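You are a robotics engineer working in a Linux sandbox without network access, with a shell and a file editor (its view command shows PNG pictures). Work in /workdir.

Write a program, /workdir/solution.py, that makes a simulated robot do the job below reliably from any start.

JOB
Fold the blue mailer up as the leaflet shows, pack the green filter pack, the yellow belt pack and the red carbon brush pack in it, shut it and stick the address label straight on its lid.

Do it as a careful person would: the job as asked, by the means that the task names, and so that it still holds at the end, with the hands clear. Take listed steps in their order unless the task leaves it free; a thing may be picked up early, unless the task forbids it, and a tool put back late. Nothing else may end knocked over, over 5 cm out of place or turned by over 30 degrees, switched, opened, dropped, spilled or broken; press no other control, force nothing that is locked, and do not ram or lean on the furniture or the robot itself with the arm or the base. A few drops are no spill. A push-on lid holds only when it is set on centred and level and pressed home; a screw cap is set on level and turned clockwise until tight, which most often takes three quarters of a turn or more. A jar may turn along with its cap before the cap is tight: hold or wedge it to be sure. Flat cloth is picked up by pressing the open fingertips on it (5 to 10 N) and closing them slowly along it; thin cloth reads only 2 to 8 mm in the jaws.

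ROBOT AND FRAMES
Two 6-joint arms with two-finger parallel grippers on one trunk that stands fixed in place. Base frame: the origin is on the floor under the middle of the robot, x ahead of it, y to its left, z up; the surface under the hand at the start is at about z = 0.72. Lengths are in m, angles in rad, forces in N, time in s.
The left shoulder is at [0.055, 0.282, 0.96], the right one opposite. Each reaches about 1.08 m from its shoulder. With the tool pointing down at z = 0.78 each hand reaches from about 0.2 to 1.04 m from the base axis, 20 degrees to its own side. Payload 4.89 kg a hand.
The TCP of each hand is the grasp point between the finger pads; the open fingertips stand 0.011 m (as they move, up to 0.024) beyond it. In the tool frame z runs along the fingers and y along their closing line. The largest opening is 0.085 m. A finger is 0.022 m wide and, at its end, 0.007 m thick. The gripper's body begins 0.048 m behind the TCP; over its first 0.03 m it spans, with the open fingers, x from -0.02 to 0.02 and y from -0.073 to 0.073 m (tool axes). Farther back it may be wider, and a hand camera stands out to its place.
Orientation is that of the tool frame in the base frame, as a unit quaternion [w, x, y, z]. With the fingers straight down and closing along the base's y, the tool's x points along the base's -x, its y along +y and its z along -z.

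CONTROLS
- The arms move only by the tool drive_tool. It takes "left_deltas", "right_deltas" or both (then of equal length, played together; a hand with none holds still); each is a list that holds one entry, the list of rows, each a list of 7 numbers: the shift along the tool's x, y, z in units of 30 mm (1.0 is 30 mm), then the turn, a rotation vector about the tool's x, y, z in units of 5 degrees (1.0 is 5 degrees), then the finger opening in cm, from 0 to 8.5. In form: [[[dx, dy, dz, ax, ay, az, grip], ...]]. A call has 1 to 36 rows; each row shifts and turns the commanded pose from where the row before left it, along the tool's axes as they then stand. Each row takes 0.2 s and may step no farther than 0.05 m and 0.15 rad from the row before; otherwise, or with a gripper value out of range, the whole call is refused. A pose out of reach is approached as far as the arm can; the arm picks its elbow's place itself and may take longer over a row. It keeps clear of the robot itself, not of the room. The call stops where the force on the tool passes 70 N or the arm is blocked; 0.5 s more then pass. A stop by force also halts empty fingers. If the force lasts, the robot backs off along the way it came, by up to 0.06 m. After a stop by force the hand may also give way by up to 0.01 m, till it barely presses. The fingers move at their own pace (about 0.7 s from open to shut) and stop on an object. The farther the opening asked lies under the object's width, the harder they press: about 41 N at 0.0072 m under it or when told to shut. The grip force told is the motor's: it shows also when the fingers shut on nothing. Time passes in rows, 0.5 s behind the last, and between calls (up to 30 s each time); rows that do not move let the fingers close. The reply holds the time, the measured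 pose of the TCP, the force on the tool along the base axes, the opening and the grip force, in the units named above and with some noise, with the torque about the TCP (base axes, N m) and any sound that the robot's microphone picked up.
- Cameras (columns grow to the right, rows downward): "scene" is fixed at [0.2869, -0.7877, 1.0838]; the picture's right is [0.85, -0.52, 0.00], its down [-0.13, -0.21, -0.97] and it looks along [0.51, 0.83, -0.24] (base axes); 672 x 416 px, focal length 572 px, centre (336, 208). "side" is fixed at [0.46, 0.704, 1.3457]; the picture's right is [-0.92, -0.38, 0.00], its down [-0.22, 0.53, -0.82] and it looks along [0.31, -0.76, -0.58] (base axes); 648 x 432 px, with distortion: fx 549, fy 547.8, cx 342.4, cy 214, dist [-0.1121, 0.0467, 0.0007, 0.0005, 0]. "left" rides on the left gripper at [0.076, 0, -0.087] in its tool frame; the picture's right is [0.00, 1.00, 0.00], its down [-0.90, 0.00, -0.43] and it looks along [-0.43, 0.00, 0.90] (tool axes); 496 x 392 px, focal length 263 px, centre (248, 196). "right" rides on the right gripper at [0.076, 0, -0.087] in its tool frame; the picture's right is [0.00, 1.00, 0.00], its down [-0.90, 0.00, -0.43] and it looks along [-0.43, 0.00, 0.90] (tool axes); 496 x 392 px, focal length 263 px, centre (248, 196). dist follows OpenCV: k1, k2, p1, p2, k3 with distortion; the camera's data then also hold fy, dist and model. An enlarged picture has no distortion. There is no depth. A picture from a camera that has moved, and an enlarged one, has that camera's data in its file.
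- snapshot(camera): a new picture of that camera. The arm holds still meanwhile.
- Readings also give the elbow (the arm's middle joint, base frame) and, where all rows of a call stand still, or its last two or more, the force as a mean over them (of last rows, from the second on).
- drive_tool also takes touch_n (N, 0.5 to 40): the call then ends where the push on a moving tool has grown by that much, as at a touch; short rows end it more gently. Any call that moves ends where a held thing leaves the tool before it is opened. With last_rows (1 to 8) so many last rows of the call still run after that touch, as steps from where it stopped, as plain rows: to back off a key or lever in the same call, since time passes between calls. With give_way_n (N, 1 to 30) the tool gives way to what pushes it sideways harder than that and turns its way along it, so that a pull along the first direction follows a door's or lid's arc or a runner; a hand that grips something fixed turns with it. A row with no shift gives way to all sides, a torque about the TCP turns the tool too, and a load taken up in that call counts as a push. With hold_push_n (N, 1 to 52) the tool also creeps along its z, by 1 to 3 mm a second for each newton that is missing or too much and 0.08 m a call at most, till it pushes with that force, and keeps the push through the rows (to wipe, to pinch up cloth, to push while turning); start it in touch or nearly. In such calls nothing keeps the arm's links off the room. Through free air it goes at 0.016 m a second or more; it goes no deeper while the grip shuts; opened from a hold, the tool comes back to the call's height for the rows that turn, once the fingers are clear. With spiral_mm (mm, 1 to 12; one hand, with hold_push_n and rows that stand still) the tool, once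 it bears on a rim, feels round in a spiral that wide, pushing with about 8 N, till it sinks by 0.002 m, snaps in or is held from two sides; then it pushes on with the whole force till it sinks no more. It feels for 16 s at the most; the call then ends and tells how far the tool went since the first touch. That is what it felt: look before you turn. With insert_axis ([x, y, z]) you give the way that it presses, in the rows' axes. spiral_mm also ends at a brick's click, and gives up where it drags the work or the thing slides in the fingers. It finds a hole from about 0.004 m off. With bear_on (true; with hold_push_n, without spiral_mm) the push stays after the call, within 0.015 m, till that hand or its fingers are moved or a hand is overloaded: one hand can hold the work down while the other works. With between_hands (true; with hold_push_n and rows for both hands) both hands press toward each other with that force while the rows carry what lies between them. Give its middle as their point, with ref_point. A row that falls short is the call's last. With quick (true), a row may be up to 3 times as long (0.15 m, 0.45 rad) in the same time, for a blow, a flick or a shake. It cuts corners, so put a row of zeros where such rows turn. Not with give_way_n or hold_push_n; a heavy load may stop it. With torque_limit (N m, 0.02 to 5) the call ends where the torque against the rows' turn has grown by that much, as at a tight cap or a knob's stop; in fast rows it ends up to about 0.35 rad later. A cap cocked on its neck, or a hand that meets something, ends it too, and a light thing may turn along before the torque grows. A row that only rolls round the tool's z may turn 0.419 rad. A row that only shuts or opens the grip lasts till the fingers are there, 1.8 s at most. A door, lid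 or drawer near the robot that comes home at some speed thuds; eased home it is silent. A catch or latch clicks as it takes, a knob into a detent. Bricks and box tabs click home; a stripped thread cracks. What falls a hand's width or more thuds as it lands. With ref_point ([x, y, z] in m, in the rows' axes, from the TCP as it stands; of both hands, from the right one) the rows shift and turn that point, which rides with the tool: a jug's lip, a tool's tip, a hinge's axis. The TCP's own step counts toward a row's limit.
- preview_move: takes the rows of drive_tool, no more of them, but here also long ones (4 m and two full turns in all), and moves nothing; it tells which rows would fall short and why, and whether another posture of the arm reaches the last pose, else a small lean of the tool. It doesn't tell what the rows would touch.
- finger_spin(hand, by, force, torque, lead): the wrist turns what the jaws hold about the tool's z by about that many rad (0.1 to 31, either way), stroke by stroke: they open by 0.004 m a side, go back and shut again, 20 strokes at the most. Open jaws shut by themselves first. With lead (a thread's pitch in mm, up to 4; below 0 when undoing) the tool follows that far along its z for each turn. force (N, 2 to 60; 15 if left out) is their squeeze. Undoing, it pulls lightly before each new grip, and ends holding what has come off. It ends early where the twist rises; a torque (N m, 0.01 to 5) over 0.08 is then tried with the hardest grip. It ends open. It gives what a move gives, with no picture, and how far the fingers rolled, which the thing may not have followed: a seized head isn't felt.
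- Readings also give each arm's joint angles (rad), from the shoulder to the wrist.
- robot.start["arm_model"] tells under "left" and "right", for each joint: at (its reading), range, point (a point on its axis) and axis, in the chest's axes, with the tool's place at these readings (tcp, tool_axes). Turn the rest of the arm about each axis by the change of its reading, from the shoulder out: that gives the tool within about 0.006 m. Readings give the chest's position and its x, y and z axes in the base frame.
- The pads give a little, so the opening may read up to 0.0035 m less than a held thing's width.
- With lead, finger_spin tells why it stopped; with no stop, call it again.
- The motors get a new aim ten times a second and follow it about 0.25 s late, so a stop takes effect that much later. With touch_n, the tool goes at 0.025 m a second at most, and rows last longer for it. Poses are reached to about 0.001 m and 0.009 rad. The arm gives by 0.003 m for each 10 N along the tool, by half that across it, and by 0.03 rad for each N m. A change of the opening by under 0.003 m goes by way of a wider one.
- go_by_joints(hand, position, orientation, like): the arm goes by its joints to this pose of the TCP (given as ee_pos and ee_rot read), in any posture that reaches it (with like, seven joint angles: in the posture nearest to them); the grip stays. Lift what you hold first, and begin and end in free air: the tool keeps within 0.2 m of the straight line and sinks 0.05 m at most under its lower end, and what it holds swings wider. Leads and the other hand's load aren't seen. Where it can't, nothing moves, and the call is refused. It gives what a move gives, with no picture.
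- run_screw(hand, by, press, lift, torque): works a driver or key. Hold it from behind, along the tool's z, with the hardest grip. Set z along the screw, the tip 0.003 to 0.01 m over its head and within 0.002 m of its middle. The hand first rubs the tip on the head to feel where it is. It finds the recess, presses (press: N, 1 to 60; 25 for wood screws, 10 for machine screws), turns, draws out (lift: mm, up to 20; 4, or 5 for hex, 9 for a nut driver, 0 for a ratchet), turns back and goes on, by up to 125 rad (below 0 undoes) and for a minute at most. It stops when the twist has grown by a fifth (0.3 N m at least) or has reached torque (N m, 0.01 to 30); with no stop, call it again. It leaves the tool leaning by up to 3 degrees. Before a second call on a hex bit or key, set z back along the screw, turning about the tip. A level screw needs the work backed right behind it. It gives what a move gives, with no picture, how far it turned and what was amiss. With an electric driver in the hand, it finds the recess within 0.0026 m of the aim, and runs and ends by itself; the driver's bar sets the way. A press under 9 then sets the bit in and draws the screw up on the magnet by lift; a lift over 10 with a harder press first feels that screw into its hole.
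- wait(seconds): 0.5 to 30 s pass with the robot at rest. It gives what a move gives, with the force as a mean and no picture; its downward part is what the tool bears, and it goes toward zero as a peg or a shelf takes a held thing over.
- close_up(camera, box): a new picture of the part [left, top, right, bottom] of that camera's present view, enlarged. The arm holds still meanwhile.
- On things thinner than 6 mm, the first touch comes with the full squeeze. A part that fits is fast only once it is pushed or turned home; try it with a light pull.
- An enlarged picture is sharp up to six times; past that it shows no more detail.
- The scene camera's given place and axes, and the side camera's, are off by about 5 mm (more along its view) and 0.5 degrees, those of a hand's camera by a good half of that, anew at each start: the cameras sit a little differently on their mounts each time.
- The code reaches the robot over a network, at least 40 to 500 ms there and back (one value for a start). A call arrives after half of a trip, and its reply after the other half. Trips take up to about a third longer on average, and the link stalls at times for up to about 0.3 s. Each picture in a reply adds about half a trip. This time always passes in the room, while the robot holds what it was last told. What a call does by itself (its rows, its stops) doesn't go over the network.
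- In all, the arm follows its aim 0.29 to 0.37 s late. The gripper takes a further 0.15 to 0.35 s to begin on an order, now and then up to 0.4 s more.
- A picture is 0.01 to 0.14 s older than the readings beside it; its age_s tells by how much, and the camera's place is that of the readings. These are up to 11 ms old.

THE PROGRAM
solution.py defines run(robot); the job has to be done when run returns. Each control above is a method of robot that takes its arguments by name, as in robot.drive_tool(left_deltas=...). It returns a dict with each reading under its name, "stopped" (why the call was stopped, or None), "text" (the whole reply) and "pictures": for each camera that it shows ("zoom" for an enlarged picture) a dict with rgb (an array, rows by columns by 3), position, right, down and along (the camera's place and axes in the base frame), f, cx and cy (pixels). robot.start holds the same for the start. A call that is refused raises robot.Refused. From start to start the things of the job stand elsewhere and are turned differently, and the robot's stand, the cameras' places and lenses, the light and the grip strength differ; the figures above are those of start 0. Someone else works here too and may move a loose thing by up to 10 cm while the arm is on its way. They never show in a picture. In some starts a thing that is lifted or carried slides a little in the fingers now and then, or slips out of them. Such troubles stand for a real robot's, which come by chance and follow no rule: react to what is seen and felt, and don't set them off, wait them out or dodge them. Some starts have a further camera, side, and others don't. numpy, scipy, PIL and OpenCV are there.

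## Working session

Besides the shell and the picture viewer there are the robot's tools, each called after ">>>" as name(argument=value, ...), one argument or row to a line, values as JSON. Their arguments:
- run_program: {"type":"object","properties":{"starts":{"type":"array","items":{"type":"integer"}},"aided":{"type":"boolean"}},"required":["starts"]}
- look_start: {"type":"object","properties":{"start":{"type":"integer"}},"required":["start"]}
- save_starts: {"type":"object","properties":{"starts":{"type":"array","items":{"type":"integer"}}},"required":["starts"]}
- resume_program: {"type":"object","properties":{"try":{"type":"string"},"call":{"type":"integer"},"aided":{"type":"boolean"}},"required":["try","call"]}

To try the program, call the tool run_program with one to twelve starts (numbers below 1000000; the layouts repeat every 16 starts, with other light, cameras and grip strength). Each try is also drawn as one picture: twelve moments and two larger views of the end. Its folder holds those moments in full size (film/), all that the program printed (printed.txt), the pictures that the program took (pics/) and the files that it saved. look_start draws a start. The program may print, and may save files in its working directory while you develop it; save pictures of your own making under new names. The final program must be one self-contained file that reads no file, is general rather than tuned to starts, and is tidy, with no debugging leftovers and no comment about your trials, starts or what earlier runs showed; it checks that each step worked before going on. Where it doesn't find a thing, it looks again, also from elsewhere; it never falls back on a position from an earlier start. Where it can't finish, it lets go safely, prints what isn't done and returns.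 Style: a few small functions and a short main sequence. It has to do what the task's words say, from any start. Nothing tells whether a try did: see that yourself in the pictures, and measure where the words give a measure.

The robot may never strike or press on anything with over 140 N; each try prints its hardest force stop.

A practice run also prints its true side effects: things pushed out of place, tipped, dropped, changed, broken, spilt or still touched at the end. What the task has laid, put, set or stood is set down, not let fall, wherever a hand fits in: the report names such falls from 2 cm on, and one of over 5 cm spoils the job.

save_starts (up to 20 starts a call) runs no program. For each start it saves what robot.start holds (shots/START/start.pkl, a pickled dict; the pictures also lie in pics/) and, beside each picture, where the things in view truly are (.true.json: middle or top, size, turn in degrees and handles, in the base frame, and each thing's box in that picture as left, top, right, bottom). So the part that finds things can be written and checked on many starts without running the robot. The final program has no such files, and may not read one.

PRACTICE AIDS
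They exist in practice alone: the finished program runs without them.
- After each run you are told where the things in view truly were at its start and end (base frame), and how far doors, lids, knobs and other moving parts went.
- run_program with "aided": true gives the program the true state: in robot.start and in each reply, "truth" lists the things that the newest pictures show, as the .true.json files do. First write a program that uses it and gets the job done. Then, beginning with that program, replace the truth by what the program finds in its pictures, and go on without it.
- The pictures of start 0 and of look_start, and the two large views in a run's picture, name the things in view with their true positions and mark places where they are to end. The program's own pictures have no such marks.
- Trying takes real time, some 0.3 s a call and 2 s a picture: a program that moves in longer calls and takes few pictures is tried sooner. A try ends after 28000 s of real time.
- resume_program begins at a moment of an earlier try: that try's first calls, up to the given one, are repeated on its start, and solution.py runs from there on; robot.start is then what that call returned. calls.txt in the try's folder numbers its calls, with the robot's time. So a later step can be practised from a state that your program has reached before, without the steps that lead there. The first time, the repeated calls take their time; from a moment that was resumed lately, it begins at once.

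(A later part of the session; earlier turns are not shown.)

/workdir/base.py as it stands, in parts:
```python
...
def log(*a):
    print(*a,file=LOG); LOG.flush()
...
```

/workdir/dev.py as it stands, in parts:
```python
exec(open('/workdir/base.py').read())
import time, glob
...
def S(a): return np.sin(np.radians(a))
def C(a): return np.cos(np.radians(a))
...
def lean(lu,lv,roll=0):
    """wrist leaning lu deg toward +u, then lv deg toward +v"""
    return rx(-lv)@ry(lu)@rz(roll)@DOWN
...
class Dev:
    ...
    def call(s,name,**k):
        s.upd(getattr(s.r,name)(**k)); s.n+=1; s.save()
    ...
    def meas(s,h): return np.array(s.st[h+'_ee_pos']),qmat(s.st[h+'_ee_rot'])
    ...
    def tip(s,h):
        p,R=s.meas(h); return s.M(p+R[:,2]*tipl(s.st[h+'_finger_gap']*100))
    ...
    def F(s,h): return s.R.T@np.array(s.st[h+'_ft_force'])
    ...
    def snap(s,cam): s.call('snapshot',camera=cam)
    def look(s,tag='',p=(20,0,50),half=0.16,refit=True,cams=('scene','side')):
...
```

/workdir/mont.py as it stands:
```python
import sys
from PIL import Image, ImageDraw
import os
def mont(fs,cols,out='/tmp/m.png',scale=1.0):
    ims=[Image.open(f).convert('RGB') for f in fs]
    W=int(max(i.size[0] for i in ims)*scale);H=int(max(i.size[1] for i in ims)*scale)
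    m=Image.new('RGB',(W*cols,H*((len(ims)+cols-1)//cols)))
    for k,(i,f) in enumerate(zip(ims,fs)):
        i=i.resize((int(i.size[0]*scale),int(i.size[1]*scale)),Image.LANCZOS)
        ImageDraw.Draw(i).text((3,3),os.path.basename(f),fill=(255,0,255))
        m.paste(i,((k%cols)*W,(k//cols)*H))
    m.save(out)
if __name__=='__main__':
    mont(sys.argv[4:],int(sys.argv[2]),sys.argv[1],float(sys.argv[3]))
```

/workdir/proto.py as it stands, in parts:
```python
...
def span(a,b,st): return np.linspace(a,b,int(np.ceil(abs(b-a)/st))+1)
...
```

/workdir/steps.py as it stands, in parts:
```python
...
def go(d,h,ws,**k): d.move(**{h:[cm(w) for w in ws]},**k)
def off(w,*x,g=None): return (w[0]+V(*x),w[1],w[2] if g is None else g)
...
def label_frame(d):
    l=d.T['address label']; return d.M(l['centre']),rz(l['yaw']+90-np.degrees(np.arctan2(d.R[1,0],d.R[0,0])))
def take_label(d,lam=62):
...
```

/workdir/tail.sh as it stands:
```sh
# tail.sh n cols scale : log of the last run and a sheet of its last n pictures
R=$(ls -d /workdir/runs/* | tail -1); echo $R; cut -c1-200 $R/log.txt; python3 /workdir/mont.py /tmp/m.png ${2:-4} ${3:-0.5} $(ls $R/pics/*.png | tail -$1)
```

View /tmp/m.png

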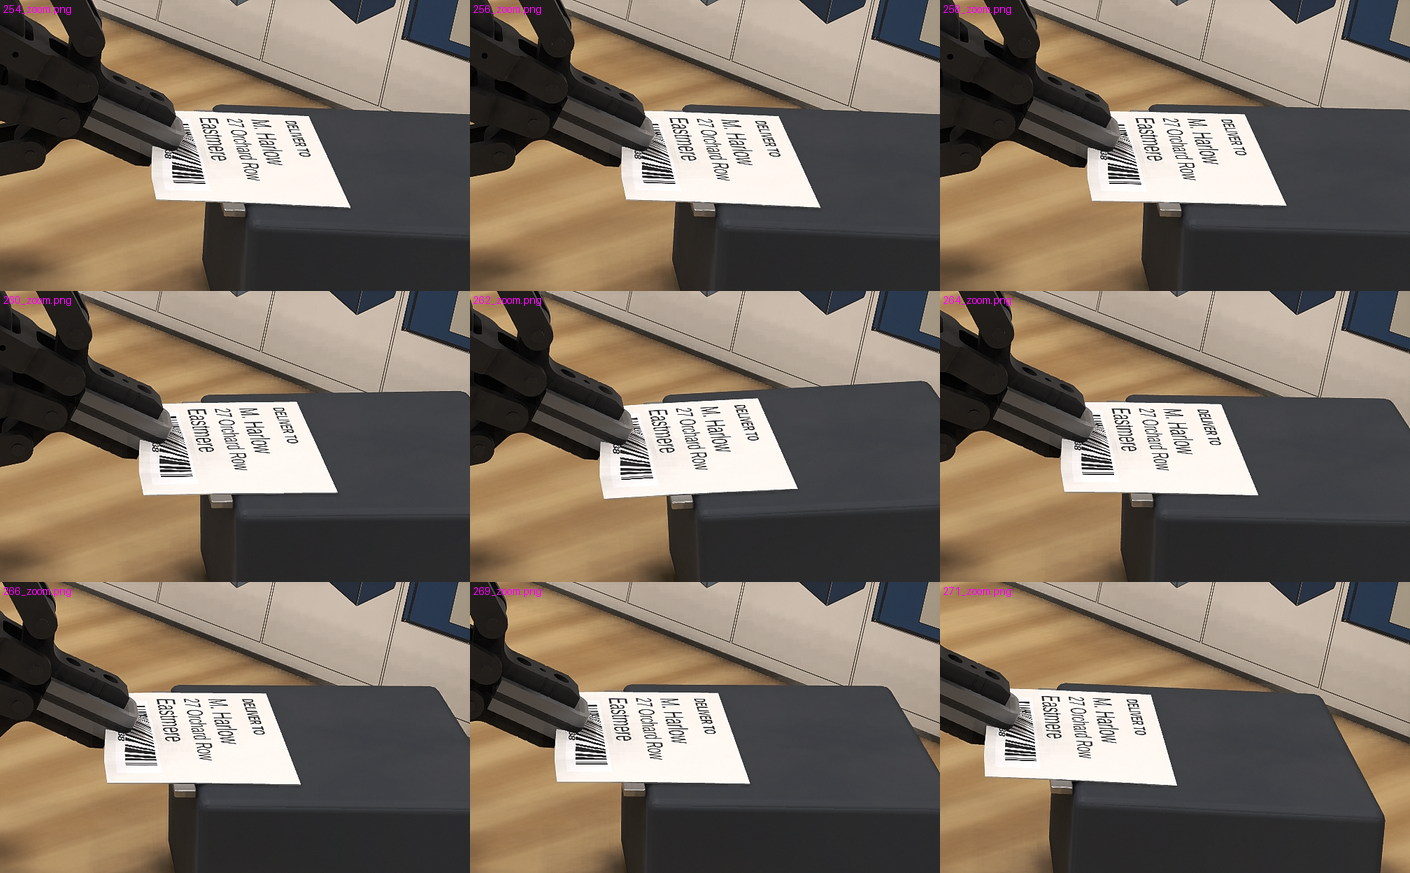

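```bash
cd /workdir; sed -n 205,215p runs/043_start0/calls.txt; cat > solution.py <<'E'
import sys; sys.path.insert(0,'/workdir')
exec(open('/workdir/dev.py').read()); exec(open('/workdir/steps.py').read())
def run(robot):
    d=Dev(robot,(42,208)); d.cmd['right']=d.meas('right')
    c,M=label_frame(d); c[2]=75.5; L=dict(p=c+V(0,0,15),half=0.06,refit=False,cams=('scene',))
    P=lambda u,z,lam,g=0:(c+M@V(u,0,z),M@lean(-lam,0,90),g)
    A=lambda th,r=12,g=0:P(-11.7-r*C(th),r*S(th),90-th,g)
    def rep(tag):
        l=d.T['address label']; log(tag,np.round(M.T@(d.tip('right')-c),1),np.round(M.T@d.F('right'),1),np.round(d.st['right_finger_gap']*1000,1),'label',np.round(M.T@(d.M(l['centre'])-c)),l['tilt'],l['foot_top_z'])
    go(d,'right',[(*A(25,12,24),0.01)],pad=1); d.cmd['right']=d.meas('right'); go(d,'right',[A(25,12,g) for g in (24,18,12,6,0)],pad=3); rep('pinched')
    go(d,'right',[A(t) for t in span(25,55,5)],pad=1); d.look(**L); rep(55)
    go(d,'right',[A(t) for t in span(55,90,5)],pad=1); d.look(**L); rep(90)
    for s in (2,4,7,12,20,30,40,50,60,80):
        go(d,'right',[(*P(-11.7+min(s,46)*0.8,12+s,0),0.002)],pad=1); d.look(**L); rep(s)
        if np.linalg.norm(d.F('right'))>16: break
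E
```

```text
205 424.4 s drive_tool
206 424.5 s close_up
207 424.7 s close_up
208 428.1 s drive_tool
209 429.6 s drive_tool
210 433.0 s drive_tool
211 433.1 s close_up
212 434.5 s drive_tool
213 434.6 s close_up
214 435.8 s drive_tool
215 435.9 s close_up
```

>>> resume_program(
  try="042_start0",
  call=208,
  aided=true,
)

```text
start 0: the simulator could not run this start; take another
```

```bash
cd /workdir && ./tail.sh 12 4 0.6 | grep -v ANG
```

```text
/workdir/runs/043_start0
pinched [-23.6   0.5   5. ] [2.7 1.1 6.6] 0.7 label [0. 0. 5.] 0 [0.795, 0.805]
pull [-23.6   0.6   4.8] [11.7  4.   6.1] 0.7 label [0. 0. 5.] 0 [0.795, 0.804]
pull [-25.3   0.3   4.4] [14.7  2.2  5.4] 0.7 label [-1.  0.  4.] 1 [0.794, 0.804]
pull [-28.6   0.3   4.1] [14.4  0.7  3.6] 0.7 label [-4.  0.  3.] 3 [0.793, 0.804]
pull [-32.1   0.2   3.7] [13.6  0.7  3.1] 0.7 label [-8.  0.  2.] 6 [0.791, 0.803]
pull [-35.5  -0.5   4.4] [15.  -0.7  4.3] 0.7 label [-11.  -0.   4.] 1 [0.794, 0.804]
pull [-41.5   0.    4.3] [14.5 -0.1  3.7] 0.7 label [-18.  -0.   4.] 2 [0.794, 0.804]
pull [-49.   -0.2   4.2] [15.  -1.8  6. ] 0.7 label [-24.  -0.   4.] 2 [0.794, 0.804]
pull [-64.2  -0.3   4.8] [12.6 -2.3  3.2] 0.7 label [-40.  -0.   5.] 0 [0.795, 0.804]
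```

View /tmp/m.png

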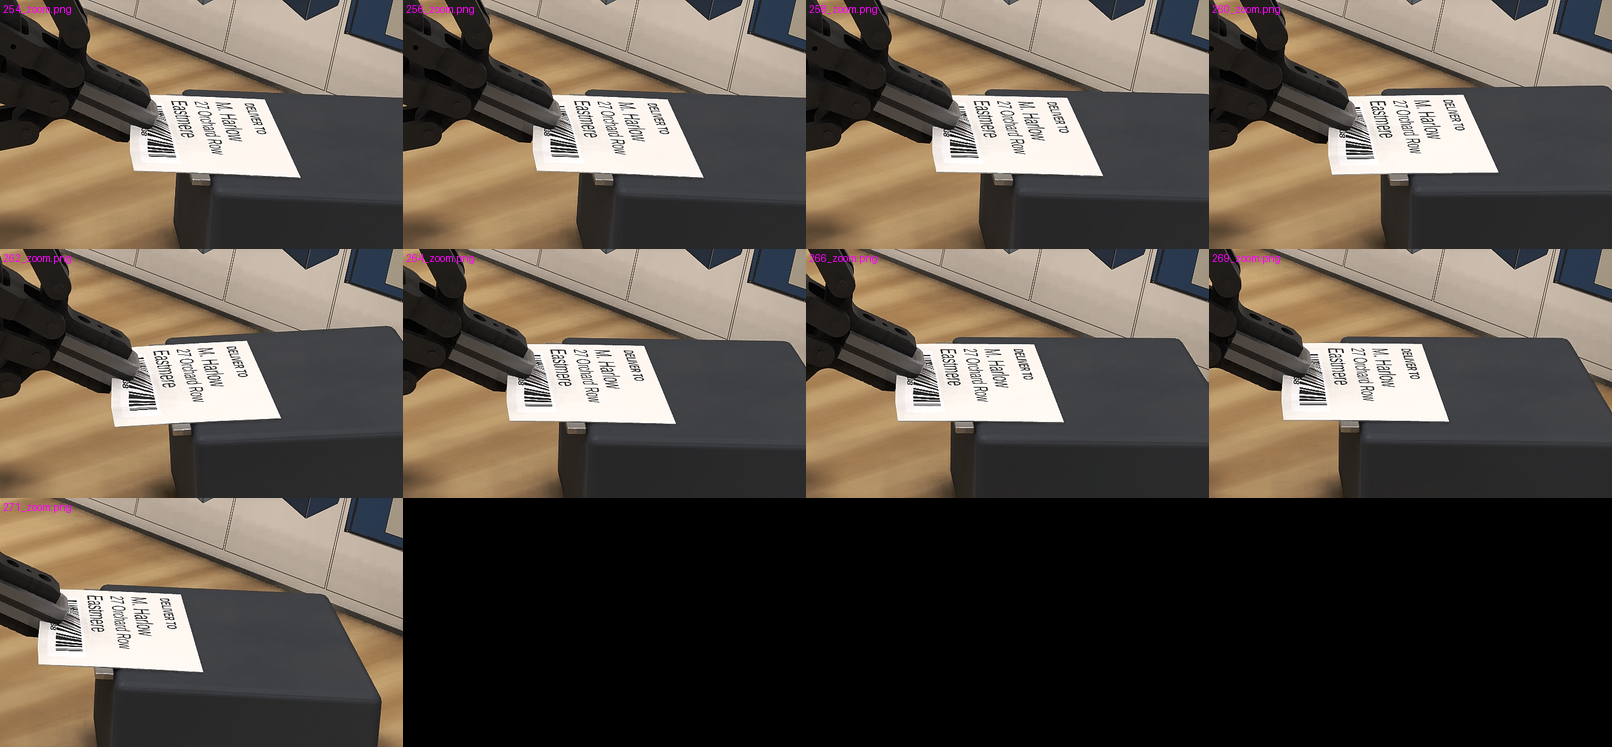

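```bash
cd /workdir; ls runs | tail -3; ls -la runs/044* 2>/dev/null | head; df -h /workdir /tmp | tail -2; free -m | head -2
```

```text
041_start0
042_start0
043_start0
/dev/vda        252G  1.6G   80G   2% /
/dev/vda        252G  1.6G   80G   2% /
               total        used        free      shared  buff/cache   available
Mem:            3984         263        3767          13         151        3721
```

>>> resume_program(
  try="042_start0",
  call=208,
  aided=true,
)

```text
start 0: the program ran to its end; ended at 455 s after 22 calls; force stops 0; side effects: post label is still touched; picture: runs/045_start0/film.png
truly, at the start (base frame, m): blue mailer middle [0.676, -0.041, 0.721], turned -92.0 degrees; green filter pack middle [0.752, 0.267, 0.729], turned -176.0 degrees; blue mailer inside top [0.68, -0.041, 0.723], turned -92.0 degrees; yellow belt pack middle [0.934, 0.267, 0.728], turned 32.0 degrees; red carbon brush pack middle [0.905, 0.148, 0.729], turned -23.0 degrees; address label middle [0.806, -0.305, 0.795], turned -128.0 degrees; blue mailer left inner wall middle [0.684, 0.158, 0.721], turned to 0.0 degrees (shut 90.0, open 0.0); blue mailer left wall top middle [0.683, 0.124, 0.721], turned to 0.0 degrees (shut 90.0, open 0.0); blue mailer left outer wall middle [0.682, 0.089, 0.721], turned to -0.0 degrees (shut 90.0, open 0.0); blue mailer left front ear middle [0.597, 0.081, 0.721], turned to -0.0 degrees (shut 90.0, open 0.0); blue mailer right inner wall middle [0.667, -0.239, 0.721], turned to 0.0 degrees (shut 90.0, open 0.0); blue mailer right wall top middle [0.669, -0.205, 0.721], turned to 0.0 degrees (shut 90.0, open 0.0); blue mailer left back ear middle [0.765, 0.074, 0.721], turned to 0.0 degrees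 (shut 90.0, open 0.0); label feeder middle [0.844, -0.335, 0.757], turned -128.0 degrees; blue mailer right outer wall middle [0.67, -0.17, 0.721], turned to -0.0 degrees (shut 90.0, open 0.0); blue mailer right front ear middle [0.587, -0.155, 0.721], turned to -0.0 degrees (shut 90.0, open 0.0)
truly, at the end (base frame, m): blue mailer middle [0.647, -0.045, 0.721], turned -93.0 degrees; green filter pack middle [0.646, -0.104, 0.732], turned 176.0 degrees; blue mailer inside top [0.651, -0.046, 0.723], turned -93.0 degrees; yellow belt pack middle [0.653, -0.038, 0.731], turned -3.0 degrees; red carbon brush pack middle [0.654, 0.02, 0.732], turned -4.0 degrees; address label middle [0.835, -0.327, 0.841], turned -129.0 degrees; label feeder middle [0.856, -0.344, 0.779], turned -129.0 degrees; blue mailer left wall top middle [0.653, 0.05, 0.785], turned to 88.0 degrees (shut 90.0, open 0.0); blue mailer left outer wall middle [0.653, 0.053, 0.753], turned to 89.6 degrees (shut 90.0, open 0.0); blue mailer left front ear middle [0.622, 0.051, 0.752], turned to 89.5 degrees (shut 90.0, open 0.0); blue mailer left lid wing middle [0.653, 0.042, 0.759], turned to 89.1 degrees (shut 90.0, open 0.0); blue mailer left inner wall middle [0.653, 0.046, 0.754], turned to 91.4 degrees (shut 90.0, open 0.0); blue mailer right back ear middle [0.671, -0.142, 0.751], turned to 89.5 degrees (shut 90.0, open 0.0); blue mailer left back ear middle [0.682, 0.048, 0.751], turned to 89.5 degrees (shut 90.0, open 0.0); blue mailer right wall top middle [0.642, -0.14, 0.785], turned to 87.8 degrees (shut 90.0, open 0.0); blue mailer right outer wall middle [0.641, -0.144, 0.753], turned to 89.6 degrees (shut 90.0, open 0.0)
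truly, parts that move: blue mailer left inner wall turns from 90 (shut) to 0 (open) degrees: 0 at the start, -0.1 to 102.9 on the way, 91.4 at the end; blue mailer left wall top turns from 90 (shut) to 0 (open) degrees: 0 at the start, -0.1 to 90.3 on the way, 88 at the end; blue mailer left outer wall turns from 90 (shut) to 0 (open) degrees: -0 at the start, -0 to 90.4 on the way, 89.6 at the end; blue mailer left front ear turns from 90 (shut) to 0 (open) degrees: -0 at the start, -34.8 to 148.5 on the way, 89.5 at the end; blue mailer right inner wall turns from 90 (shut) to 0 (open) degrees: 0 at the start, 0 to 108.5 on the way, 91.5 at the end; blue mailer right wall top turns from 90 (shut) to 0 (open) degrees: 0 at the start, -0.4 to 90.3 on the way, 87.8 at the end; blue mailer left back ear turns from 90 (shut) to 0 (open) degrees: 0 at the start, -33.2 to 151.7 on the way, 89.5 at the end; blue mailer right outer wall turns from 90 (shut) to 0 (open) degrees: -0 at the start, -0 to 89.9 on the way, 89.6 at the end
```

```bash
cd /workdir && ./tail.sh 12 4 0.6 | grep -v ANG
```

```text
/workdir/runs/045_start0
pinched [-22.1  -0.4   5.1] [ 0.1 -0.3  0.8] 0.3 label [0. 0. 5.] 0 [0.795, 0.806]
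55 [-18.3  -0.6   9.8] [2.1 1.1 3.4] 0.3 label [ 0.  0. 10.] 0 [0.795, 0.815]
90 [-12.   -0.6  12.5] [ 3.6 -0.   1.3] 0.3 label [ 0.  0. 12.] 0 [0.795, 0.819]
2 [-11.7  -0.6  12.6] [-1.9 -1.7 -5.3] 0.3 label [ 0.  0. 12.] 0 [0.795, 0.819]
4 [-10.8  -0.4  13.3] [-5.8 -1.9 -6.3] 0.3 label [ 1.  1. 13.] 0 [0.796, 0.82]
7 [-8.4 -0.4 16.9] [-6.9 -2.6 -6.3] 0.3 label [ 4.  0. 16.] 2 [0.798, 0.823]
12 [-4.9 -0.5 21.7] [-6.  -1.9 -5.8] 0.3 label [ 7.  1. 19.] 5 [0.801, 0.829]
20 [ 1.2 -0.4 29. ] [-4.8 -0.9 -5.5] 0.3 label [12.  1. 24.] 8 [0.805, 0.836]
30 [10.5 -0.6 38.9] [-2.1 -2.  -7.1] 0.3 label [21.  1. 32.] 14 [0.81, 0.846]
40 [20.4 -0.3 48. ] [  2.1   0.1 -11.2] 0.3 label [31.  1. 39.] 19 [0.815, 0.854]
50 [25.8 -0.8 56.4] [  3.6   0.7 -15.7] 0.3 label [37.  0. 45.] 25 [0.819, 0.863]
```

View /tmp/m.png

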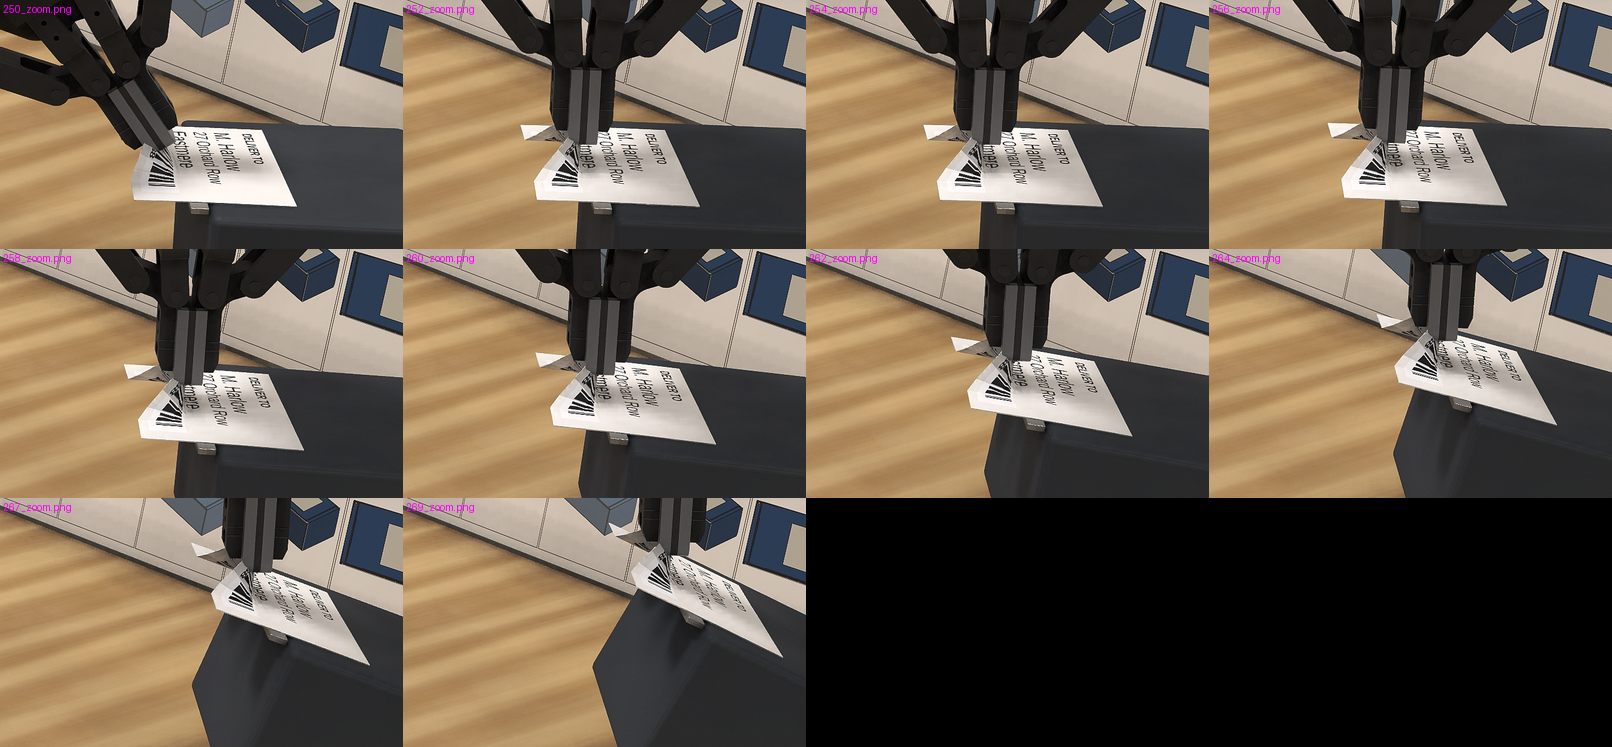

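```bash
cd /workdir; cat > solution.py <<'E'
import sys; sys.path.insert(0,'/workdir')
exec(open('/workdir/dev.py').read()); exec(open('/workdir/steps.py').read())
def run(robot):
    d=Dev(robot)
    c,M=label_frame(d); c[2]=75.5; L=dict(p=c+V(0,0,15),half=0.06,refit=False,cams=('scene',))
    P=lambda u,v,z,lam,g=0:(c+M@V(u,v,z),M@lean(-lam,0,90),g)
    A=lambda th,r=12,g=0:P(-11.7-r*C(th),-36,r*S(th),90-th,g)
    def rep(tag):
        l=d.T['address label']; log(tag,np.round(M.T@(d.tip('right')-c),1),np.round(M.T@d.F('right'),1),np.round(d.st['right_finger_gap']*1000,1),'label',np.round(M.T@(d.M(l['centre'])-c)),l['tilt'],l['foot_top_z'])
    go(d,'right',[off(A(25,60,24),0,0,60),A(25,45,24)],pad=1); d.cmd['right']=d.meas('right')
    go(d,'right',[(*A(25,12,24),0.01)],pad=1); go(d,'right',[A(25,12,g) for g in (24,18,12,6,0)],pad=3); rep('pinched'); d.look(**L)
    for s in (2,4,7,12,20,30,40,50,60,80):
        go(d,'right',[(*off(A(25),*(M@V(s*0.1,s*s/160,s))),0.002)],pad=1); d.look(**L); rep(s)
        if np.linalg.norm(d.F('right'))>13: break
E
```

```text
(no output)
```

>>> run_program(
  starts=[0],
  aided=true,
)

```text
start 0: the program ran to its end; ended at 15 s after 12 calls; force stops 0; side effects: post label is still touched; picture: runs/046_start0/film.png
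truly, at the start (base frame, m): blue mailer middle [0.676, -0.041, 0.721], turned -92.0 degrees; green filter pack middle [0.752, 0.267, 0.729], turned -176.0 degrees; blue mailer inside top [0.68, -0.041, 0.723], turned -92.0 degrees; yellow belt pack middle [0.934, 0.267, 0.728], turned 32.0 degrees; red carbon brush pack middle [0.905, 0.148, 0.729], turned -23.0 degrees; address label middle [0.806, -0.305, 0.795], turned -128.0 degrees; blue mailer left inner wall middle [0.684, 0.158, 0.721], turned to 0.0 degrees (shut 90.0, open 0.0); blue mailer left wall top middle [0.683, 0.124, 0.721], turned to 0.0 degrees (shut 90.0, open 0.0); blue mailer left outer wall middle [0.682, 0.089, 0.721], turned to -0.0 degrees (shut 90.0, open 0.0); blue mailer left front ear middle [0.597, 0.081, 0.721], turned to -0.0 degrees (shut 90.0, open 0.0); blue mailer right inner wall middle [0.667, -0.239, 0.721], turned to 0.0 degrees (shut 90.0, open 0.0); blue mailer right wall top middle [0.669, -0.205, 0.721], turned to 0.0 degrees (shut 90.0, open 0.0); blue mailer left back ear middle [0.765, 0.074, 0.721], turned to 0.0 degrees (shut 90.0, open 0.0); label feeder middle [0.844, -0.335, 0.757], turned -128.0 degrees; blue mailer right outer wall middle [0.67, -0.17, 0.721], turned to -0.0 degrees (shut 90.0, open 0.0); blue mailer right front ear middle [0.587, -0.155, 0.721], turned to -0.0 degrees (shut 90.0, open 0.0)
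truly, at the end (base frame, m): blue mailer middle [0.676, -0.041, 0.721], turned -92.0 degrees; green filter pack middle [0.752, 0.267, 0.729], turned -176.0 degrees; blue mailer inside top [0.68, -0.041, 0.723], turned -92.0 degrees; yellow belt pack middle [0.934, 0.267, 0.728], turned 32.0 degrees; red carbon brush pack middle [0.905, 0.148, 0.729], turned -23.0 degrees; address label middle [0.809, -0.307, 0.806], turned -128.0 degrees; label feeder middle [0.844, -0.336, 0.76], turned -128.0 degrees; blue mailer right inner wall middle [0.667, -0.239, 0.721], turned to 0.0 degrees (shut 90.0, open 0.0); blue mailer right wall top middle [0.669, -0.205, 0.721], turned to 0.0 degrees (shut 90.0, open 0.0); blue mailer right back ear middle [0.754, -0.163, 0.721], turned to 0.0 degrees (shut 90.0, open 0.0); blue mailer right outer wall middle [0.67, -0.17, 0.721], turned to -0.0 degrees (shut 90.0, open 0.0); blue mailer right lid wing middle [0.84, -0.158, 0.721], turned to 0.0 degrees (shut 90.0, open 0.0); blue mailer right front ear middle [0.587, -0.155, 0.721], turned to -0.0 degrees (shut 90.0, open 0.0); blue mailer back wall middle [0.761, -0.044, 0.721], turned to -0.0 degrees (shut 90.0, open 0.0); blue mailer lid middle [0.844, -0.048, 0.721], turned to -0.0 degrees (shut 90.0, open 0.0); blue mailer left inner wall middle [0.684, 0.158, 0.721], turned to 0.0 degrees (shut 90.0, open 0.0)
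truly, parts that move: blue mailer left inner wall turns from 90 (shut) to 0 (open) degrees: 0 at the start, 0 to 0 on the way, 0 at the end; blue mailer left wall top turns from 90 (shut) to 0 (open) degrees: 0 at the start, 0 to 0 on the way, 0 at the end; blue mailer left outer wall turns from 90 (shut) to 0 (open) degrees: -0 at the start, -0 to -0 on the way, -0 at the end; blue mailer left front ear turns from 90 (shut) to 0 (open) degrees: -0 at the start, -0 to -0 on the way, -0 at the end; blue mailer right inner wall turns from 90 (shut) to 0 (open) degrees: 0 at the start, 0 to 0 on the way, 0 at the end; blue mailer right wall top turns from 90 (shut) to 0 (open) degrees: 0 at the start, 0 to 0 on the way, 0 at the end; blue mailer left back ear turns from 90 (shut) to 0 (open) degrees: 0 at the start, 0 to 0 on the way, 0 at the end; blue mailer right outer wall turns from 90 (shut) to 0 (open) degrees: -0 at the start, -0 to -0 on the way, -0 at the end
```

```bash
cd /workdir && ./tail.sh 11 4 0.6 | grep -v ANG
```

```text
/workdir/runs/046_start0
pinched [-21.2 -35.3   4.4] [-0.3  0.8 -0.1] 0.3 label [1. 1. 5.] 0 [0.795, 0.806]
2 [-21.2 -35.4   4.5] [ 3.   2.1 -1.3] 0.3 label [1. 1. 5.] 0 [0.795, 0.806]
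4 [-21.1 -35.5   4.8] [ 3.6  1.2 -7.2] 0.3 label [1. 1. 6.] 0 [0.795, 0.806]
7 [-21.3 -35.4   5.3] [ 0.7  0.8 -9.6] 0.3 label [1. 1. 6.] 0 [0.795, 0.807]
12 [-18.1 -35.4  11. ] [  5.9  -0.3 -12.9] 0.3 label [ 4.  0. 11.] 3 [0.799, 0.813]
```

View /tmp/m.png

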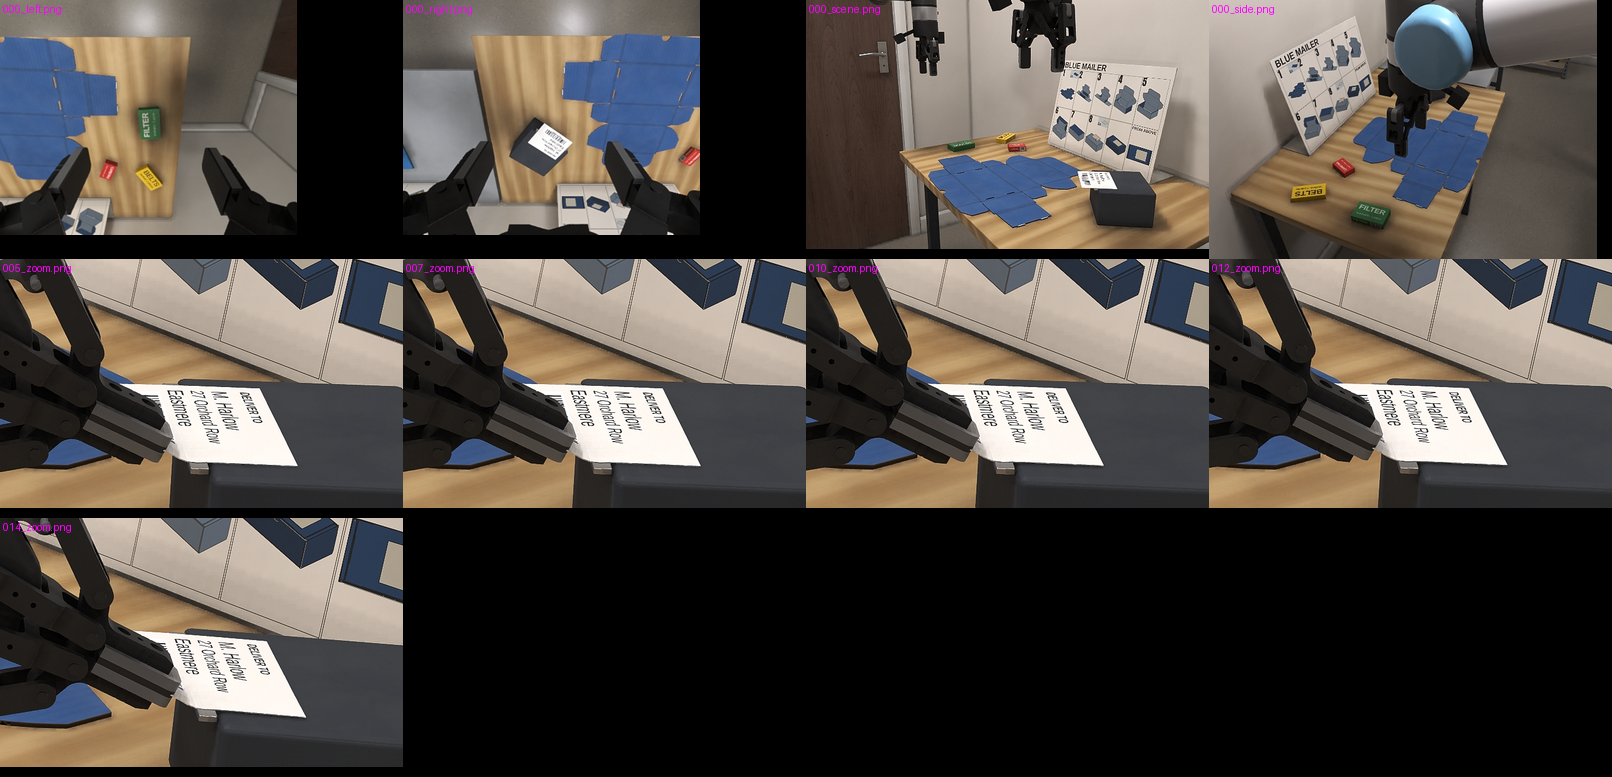

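```bash
cd /workdir; cat > solution.py <<'E'
import sys; sys.path.insert(0,'/workdir')
exec(open('/workdir/dev.py').read()); exec(open('/workdir/steps.py').read())
def run(robot):
    d=Dev(robot)
    c,M=label_frame(d); c[2]=75.5; L=dict(p=c+V(0,0,15),half=0.06,refit=False,cams=('scene',))
    P=lambda u,v,z,lam,g=0:(c+M@V(u,v,z),M@lean(-lam,0,90),g)
    A=lambda th,r=12,g=0:P(-11.7-r*C(th),0,r*S(th),90-th,g)
    def rep(tag):
        l=d.T['address label']; log(tag,np.round(M.T@(d.tip('right')-c),1),np.round(M.T@d.F('right'),1),np.round(d.st['right_finger_gap']*1000,1),'label',np.round(M.T@(d.M(l['centre'])-c)),l['tilt'],l['foot_top_z'],np.round(d.F('left')))
    go(d,'right',[off(A(25,60,24),0,0,60),A(25,45,24)],pad=1); d.cmd['right']=d.meas('right')
    go(d,'right',[(*A(25,12,24),0.01)],pad=1); go(d,'right',[A(25,12,g) for g in (24,18,12,6,0)],pad=3); rep('pinched')
    w=(c+M@V(52,10,3),M@lean(0,25,-90),0)
    go(d,'left',[off(w,0,80,80),off(w,0,0,15),off(w,0,0,6),(*off(w,0,0,-17),0.003)],pad=2,tag='hold'); d.look(**L)
    for s in (2,4,6,8,10,12,14,16,18,21,25,30,40,60):
        go(d,'right',[(*off(A(25),0,0,s),0.002)],pad=1); d.look(**L); rep(s)
        if np.linalg.norm(d.F('right'))>45: break
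E
```

```text
(no output)
```

>>> run_program(
  starts=[7],
  aided=true,
)

```text
start 7: the program crashed; ended at 37 s after 30 calls; force stops 1, the hardest at 70 N; side effects: post label feed is still touched; picture: runs/047_start7/film.png
truly, at the start (base frame, m): blue mailer middle [0.695, 0.059, 0.721], turned -80.0 degrees; green filter pack middle [0.721, 0.403, 0.729], turned 17.0 degrees; blue mailer inside top [0.699, 0.06, 0.723], turned -80.0 degrees; yellow belt pack middle [0.847, 0.412, 0.728], turned 10.0 degrees; red carbon brush pack middle [0.782, 0.307, 0.729], turned 155.0 degrees; address label middle [0.69, -0.246, 0.795], turned -77.0 degrees; blue mailer right front ear middle [0.633, -0.072, 0.721], turned to -0.0 degrees (shut 90.0, open 0.0); blue mailer left inner wall middle [0.661, 0.255, 0.721], turned to 0.0 degrees (shut 90.0, open 0.0); blue mailer front wall middle [0.612, 0.045, 0.721], turned to 0.0 degrees (shut 90.0, open 0.0); blue mailer right outer wall middle [0.717, -0.069, 0.721], turned to -0.0 degrees (shut 90.0, open 0.0); blue mailer left wall top middle [0.667, 0.222, 0.721], turned to 0.0 degrees (shut 90.0, open 0.0); blue mailer right wall top middle [0.723, -0.103, 0.721], turned to 0.0 degrees (shut 90.0, open 0.0); blue mailer right inner wall middle [0.729, -0.137, 0.721], turned to 0.0 degrees (shut 90.0, open 0.0); label feeder middle [0.737, -0.235, 0.757], turned -77.0 degrees; blue mailer left outer wall middle [0.673, 0.187, 0.721], turned to -0.0 degrees (shut 90.0, open 0.0); blue mailer left front ear middle [0.593, 0.162, 0.721], turned to -0.0 degrees (shut 90.0, open 0.0)
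truly, at the end (base frame, m): blue mailer middle [0.695, 0.059, 0.721], turned -80.0 degrees; green filter pack middle [0.721, 0.403, 0.729], turned 17.0 degrees; blue mailer inside top [0.699, 0.06, 0.723], turned -80.0 degrees; yellow belt pack middle [0.847, 0.412, 0.728], turned 10.0 degrees; red carbon brush pack middle [0.782, 0.307, 0.729], turned 155.0 degrees; address label middle [0.684, -0.245, 0.795], turned -79.0 degrees; label feeder middle [0.731, -0.236, 0.757], turned -79.0 degrees; blue mailer right inner wall middle [0.729, -0.137, 0.721], turned to 0.0 degrees (shut 90.0, open 0.0); blue mailer right wall top middle [0.723, -0.103, 0.721], turned to 0.0 degrees (shut 90.0, open 0.0); blue mailer right outer wall middle [0.717, -0.069, 0.721], turned to -0.0 degrees (shut 90.0, open 0.0); blue mailer right front ear middle [0.633, -0.072, 0.721], turned to -0.0 degrees (shut 90.0, open 0.0); blue mailer right back ear middle [0.798, -0.043, 0.721], turned to 0.0 degrees (shut 90.0, open 0.0); blue mailer right lid wing middle [0.88, -0.021, 0.721], turned to 0.0 degrees (shut 90.0, open 0.0); blue mailer front wall middle [0.612, 0.045, 0.721], turned to 0.0 degrees (shut 90.0, open 0.0); blue mailer back wall middle [0.779, 0.074, 0.721], turned to -0.0 degrees (shut 90.0, open 0.0); blue mailer lid middle [0.861, 0.088, 0.721], turned to -0.0 degrees (shut 90.0, open 0.0)
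truly, parts that move: blue mailer right front ear turns from 90 (shut) to 0 (open) degrees: -0 at the start, -0 to -0 on the way, -0 at the end; blue mailer left inner wall turns from 90 (shut) to 0 (open) degrees: 0 at the start, 0 to 0 on the way, 0 at the end; blue mailer front wall turns from 90 (shut) to 0 (open) degrees: 0 at the start, 0 to 0 on the way, 0 at the end; blue mailer right outer wall turns from 90 (shut) to 0 (open) degrees: -0 at the start, -0 to -0 on the way, -0 at the end; blue mailer left wall top turns from 90 (shut) to 0 (open) degrees: 0 at the start, 0 to 0 on the way, 0 at the end; blue mailer right wall top turns from 90 (shut) to 0 (open) degrees: 0 at the start, 0 to 0 on the way, 0 at the end; blue mailer right inner wall turns from 90 (shut) to 0 (open) degrees: 0 at the start, 0 to 0 on the way, 0 at the end; blue mailer left outer wall turns from 90 (shut) to 0 (open) degrees: -0 at the start, -0 to -0 on the way, -0 at the end
Traceback (most recent call last):
  File "solution.py", line 15, in run
    go(d,'right',[(*off(A(25),0,0,s),0.002)],pad=1); d.look(**L); rep(s)
    ~~^^^^^^^^^^^^^^^^^^^^^^^^^^^^^^^^^^^^^^^^^^^^^
  File "<string>", line 4, in go
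  File "<string>", line 75, in move
RuntimeError: force
```

```bash
cd /workdir && ./tail.sh 8 4 0.6 | grep -v ANG
```

```text
/workdir/runs/047_start7
pinched [-23.8  -1.4   6.1] [ 1.   0.8 -0.7] 0.2 label [0. 0. 5.] 0 [0.795, 0.806] [ 1.  0. -0.]
#4 t=16.2 hold L tip[  -6.9 -287.9   79.7] F[-7.2  1.8 27. ] g0.0
2 [-23.5  -1.5   6.6] [ 2.8 -1.9 -6.6] 0.2 label [0. 0. 6.] 0 [0.795, 0.807] [-8.  4. 28.]
4 [-23.2  -1.4   7. ] [  0.4  -6.2 -11.5] 1.0 label [0. 0. 6.] 0 [0.795, 0.807] [-8.  2. 27.]
6 [-22.5  -1.7   8.1] [  3.9  -3.1 -17.9] 1.2 label [0. 0. 7.] 0 [0.795, 0.809] [-7.  3. 27.]
8 [-22.   -1.7   9.1] [  5.1  -1.9 -21.7] 1.3 label [0. 0. 7.] 0 [0.795, 0.81] [-9.  4. 29.]
10 [-21.5  -1.6  10. ] [  7.2  -4.4 -23.6] 1.8 label [0. 0. 8.] 0 [0.795, 0.811] [-8.  4. 30.]
12 [-21.2  -1.8  11. ] [  8.5  -3.1 -24.7] 2.4 label [0. 1. 8.] 0 [0.795, 0.812] [-6.  3. 30.]
14 [-20.9  -1.4  11.7] [ 10.1  -3.8 -26.9] 2.4 label [0. 1. 9.] 0 [0.796, 0.812] [-8.  5. 31.]
16 [-20.2  -1.8  13.1] [ 11.1  -2.1 -27.8] 2.4 label [ 1.  1. 10.] 1 [0.796, 0.814] [-5.  4. 32.]
18 [-19.9  -1.5  14.8] [ 11.2  -1.2 -28.4] 2.8 label [ 1.  2. 11.] 1 [0.796, 0.815] [-5.  4. 32.]
21 [-20.   -1.4  19.1] [ 11.   -1.8 -26.5] 2.1 label [ 0.  1. 12.] 1 [0.796, 0.817] [-7.  4. 31.]
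25 [-19.9  -1.3  21.9] [ 13.   -0.5 -29.5] 0.4 label [ 1.  1. 12.] 1 [0.796, 0.819] [-7.  4. 32.]
30 [-18.   -1.4  24.9] [ 16.8  -0.6 -35.1] 0.1 label [ 2.  1. 15.] 2 [0.798, 0.822] [-3.  4. 34.]
#30 t=37.0 skip L tip[  -7.  -286.2   79.8] F[0.8 0.9 1.6] g0.0 R tip[ -75.9 -300.8  120.8] F[-1.1  0.7  1.1] g0.1 stopped in row 7 (left hand): the force on the tool passed its limit at 70 N (the rea
```

View /tmp/m.png

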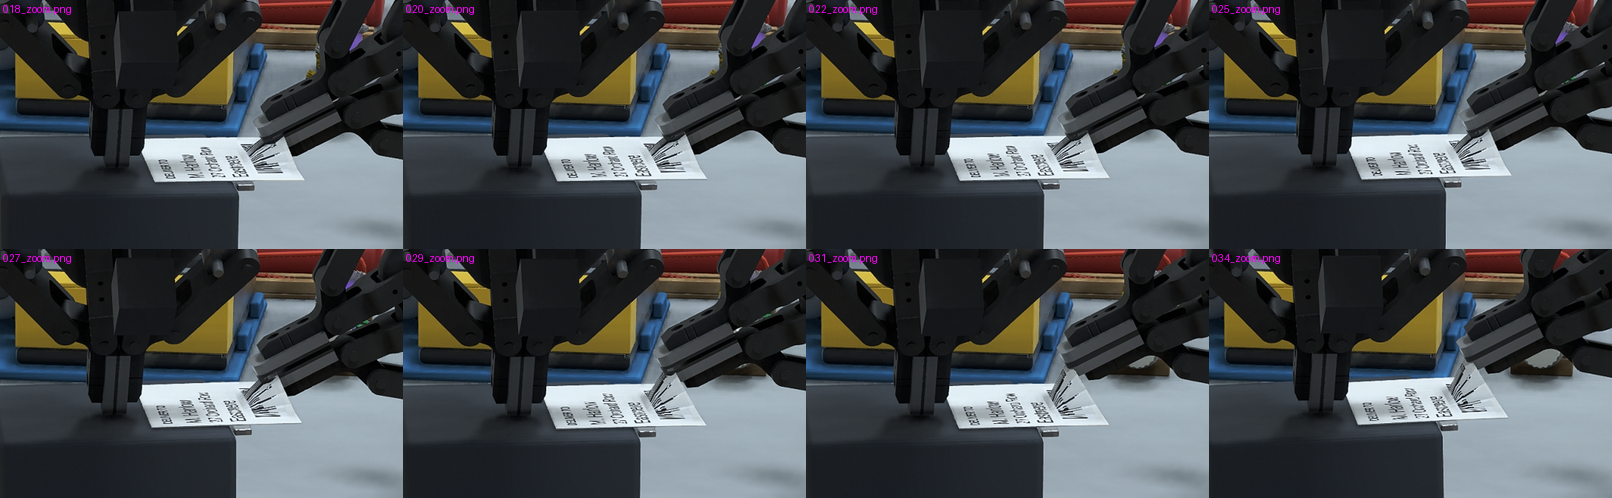

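```bash
cd /workdir; python3 - <<'E'
import json
for f in ('shots/0/pics/000_right.true.json','shots/0/pics/000_scene.true.json'):
    j=json.load(open(f)); print([k for k in j])
    for t in j['things']:
        if 'label' in t['name'] or 'leaflet' in t['name'] or 'inside' in t['name']: print(t)
E
cat > solution.py <<'E'
import sys; sys.path.insert(0,'/workdir')
exec(open('/workdir/dev.py').read()); exec(open('/workdir/steps.py').read())
def run(robot):
    d=Dev(robot)
    c,M=label_frame(d); c[2]=75.5
    d.call('close_up',camera='scene',box=[470,200,600,285])
    R=M@lean(-75,0,0); go(d,'right',[(c+M@V(-130,0,60),R,85),(c+M@V(-110,0,0),R,85)]); d.snap('right'); d.call('close_up',camera='right',box=[120,80,380,280])
    R=M@lean(-60,0,90); go(d,'right',[(c+M@V(-110,0,30),R,85),(c+M@V(-70,-20,-5),R,85)]); d.snap('right');d.call('close_up',camera='right',box=[120,80,380,280])
    go(d,'right',[(c+M@V(-70,-20,120),R,85),(c+M@V(40,0,120),M@lean(0,0),85)]); d.snap('right')
E
```

```text
['time_s', 'things']
{'name': 'blue mailer inside', 'top': [0.68, -0.041, 0.723], 'size': [0.152, 0.08], 'yaw': -92.0}
{'name': 'address label', 'centre': [0.806, -0.305, 0.795], 'size': [0.09, 0.07, 0.0], 'yaw': -128.0, 'tilt': 0, 'foot_top_z': [0.795, 0.796], 'box': [209, 206, 283, 266]}
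{'name': 'label feeder', 'centre': [0.844, -0.335, 0.757], 'size': [0.12, 0.118, 0.075], 'yaw': -128.0, 'tilt': 0, 'foot_top_z': [0.72, 0.795], 'box': [177, 195, 275, 294]}
['time_s', 'things']
{'name': 'blue mailer inside', 'top': [0.68, -0.041, 0.723], 'size': [0.152, 0.08], 'yaw': -92.0}
{'name': 'address label', 'centre': [0.806, -0.305, 0.795], 'size': [0.09, 0.07, 0.0], 'yaw': -128.0, 'tilt': 0, 'foot_top_z': [0.795, 0.796], 'box': [453, 286, 519, 316]}
{'name': 'label feeder', 'centre': [0.844, -0.335, 0.757], 'size': [0.12, 0.118, 0.075], 'yaw': -128.0, 'tilt': 0, 'foot_top_z': [0.72, 0.795], 'box': [470, 284, 584, 381]}
```

>>> run_program(
  starts=[0],
  aided=true,
)

```text
start 0: the program ran to its end; ended at 14 s after 9 calls; force stops 0; side effects: none; picture: runs/048_start0/film.png
truly, at the start (base frame, m): blue mailer middle [0.676, -0.041, 0.721], turned -92.0 degrees; green filter pack middle [0.752, 0.267, 0.729], turned -176.0 degrees; blue mailer inside top [0.68, -0.041, 0.723], turned -92.0 degrees; yellow belt pack middle [0.934, 0.267, 0.728], turned 32.0 degrees; red carbon brush pack middle [0.905, 0.148, 0.729], turned -23.0 degrees; address label middle [0.806, -0.305, 0.795], turned -128.0 degrees; blue mailer left inner wall middle [0.684, 0.158, 0.721], turned to 0.0 degrees (shut 90.0, open 0.0); blue mailer left wall top middle [0.683, 0.124, 0.721], turned to 0.0 degrees (shut 90.0, open 0.0); blue mailer left outer wall middle [0.682, 0.089, 0.721], turned to -0.0 degrees (shut 90.0, open 0.0); blue mailer left front ear middle [0.597, 0.081, 0.721], turned to -0.0 degrees (shut 90.0, open 0.0); blue mailer right inner wall middle [0.667, -0.239, 0.721], turned to 0.0 degrees (shut 90.0, open 0.0); blue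 mailer right wall top middle [0.669, -0.205, 0.721], turned to 0.0 degrees (shut 90.0, open 0.0); blue mailer left back ear middle [0.765, 0.074, 0.721], turned to 0.0 degrees (shut 90.0, open 0.0); label feeder middle [0.844, -0.335, 0.757], turned -128.0 degrees; blue mailer right outer wall middle [0.67, -0.17, 0.721], turned to -0.0 degrees (shut 90.0, open 0.0); blue mailer right front ear middle [0.587, -0.155, 0.721], turned to -0.0 degrees (shut 90.0, open 0.0)
truly, at the end (base frame, m): blue mailer middle [0.676, -0.041, 0.721], turned -92.0 degrees; green filter pack middle [0.752, 0.267, 0.729], turned -176.0 degrees; blue mailer inside top [0.68, -0.041, 0.723], turned -92.0 degrees; yellow belt pack middle [0.934, 0.267, 0.728], turned 32.0 degrees; red carbon brush pack middle [0.905, 0.148, 0.729], turned -23.0 degrees; address label middle [0.806, -0.305, 0.795], turned -128.0 degrees; label feeder middle [0.844, -0.335, 0.757], turned -128.0 degrees; blue mailer right lid wing middle [0.84, -0.158, 0.721], turned to 0.0 degrees (shut 90.0, open 0.0); blue mailer right back ear middle [0.754, -0.163, 0.721], turned to 0.0 degrees (shut 90.0, open 0.0); blue mailer right inner wall middle [0.667, -0.239, 0.721], turned to 0.0 degrees (shut 90.0, open 0.0); blue mailer left inner wall middle [0.684, 0.158, 0.721], turned to 0.0 degrees (shut 90.0, open 0.0); blue mailer right wall top middle [0.669, -0.205, 0.721], turned to 0.0 degrees (shut 90.0, open 0.0); blue mailer left wall top middle [0.683, 0.124, 0.721], turned to 0.0 degrees (shut 90.0, open 0.0); blue mailer right outer wall middle [0.67, -0.17, 0.721], turned to -0.0 degrees (shut 90.0, open 0.0); blue mailer left outer wall middle [0.682, 0.089, 0.721], turned to -0.0 degrees (shut 90.0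, open 0.0); blue mailer left front ear middle [0.597, 0.081, 0.721], turned to -0.0 degrees (shut 90.0, open 0.0)
truly, parts that move: blue mailer left inner wall turns from 90 (shut) to 0 (open) degrees: 0 at the start, 0 to 0 on the way, 0 at the end; blue mailer left wall top turns from 90 (shut) to 0 (open) degrees: 0 at the start, 0 to 0 on the way, 0 at the end; blue mailer left outer wall turns from 90 (shut) to 0 (open) degrees: -0 at the start, -0 to -0 on the way, -0 at the end; blue mailer left front ear turns from 90 (shut) to 0 (open) degrees: -0 at the start, -0 to -0 on the way, -0 at the end; blue mailer right inner wall turns from 90 (shut) to 0 (open) degrees: 0 at the start, 0 to 0 on the way, 0 at the end; blue mailer right wall top turns from 90 (shut) to 0 (open) degrees: 0 at the start, 0 to 0 on the way, 0 at the end; blue mailer left back ear turns from 90 (shut) to 0 (open) degrees: 0 at the start, 0 to 0 on the way, 0 at the end; blue mailer right outer wall turns from 90 (shut) to 0 (open) degrees: -0 at the start, -0 to -0 on the way, -0 at the end
```

```bash
cd /workdir && ./tail.sh 6 3 0.9 | grep -v ANG
```

```text
/workdir/runs/048_start0
#2 t=4.7 skip R tip[  42.8 -193.9   93.1] F[-0.3  0.1 -0.6] g85.4 the right forearm leant on something, up to 57 N stopped in row 14 (right hand): the arm was blocked (forearm on something outside); t
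```

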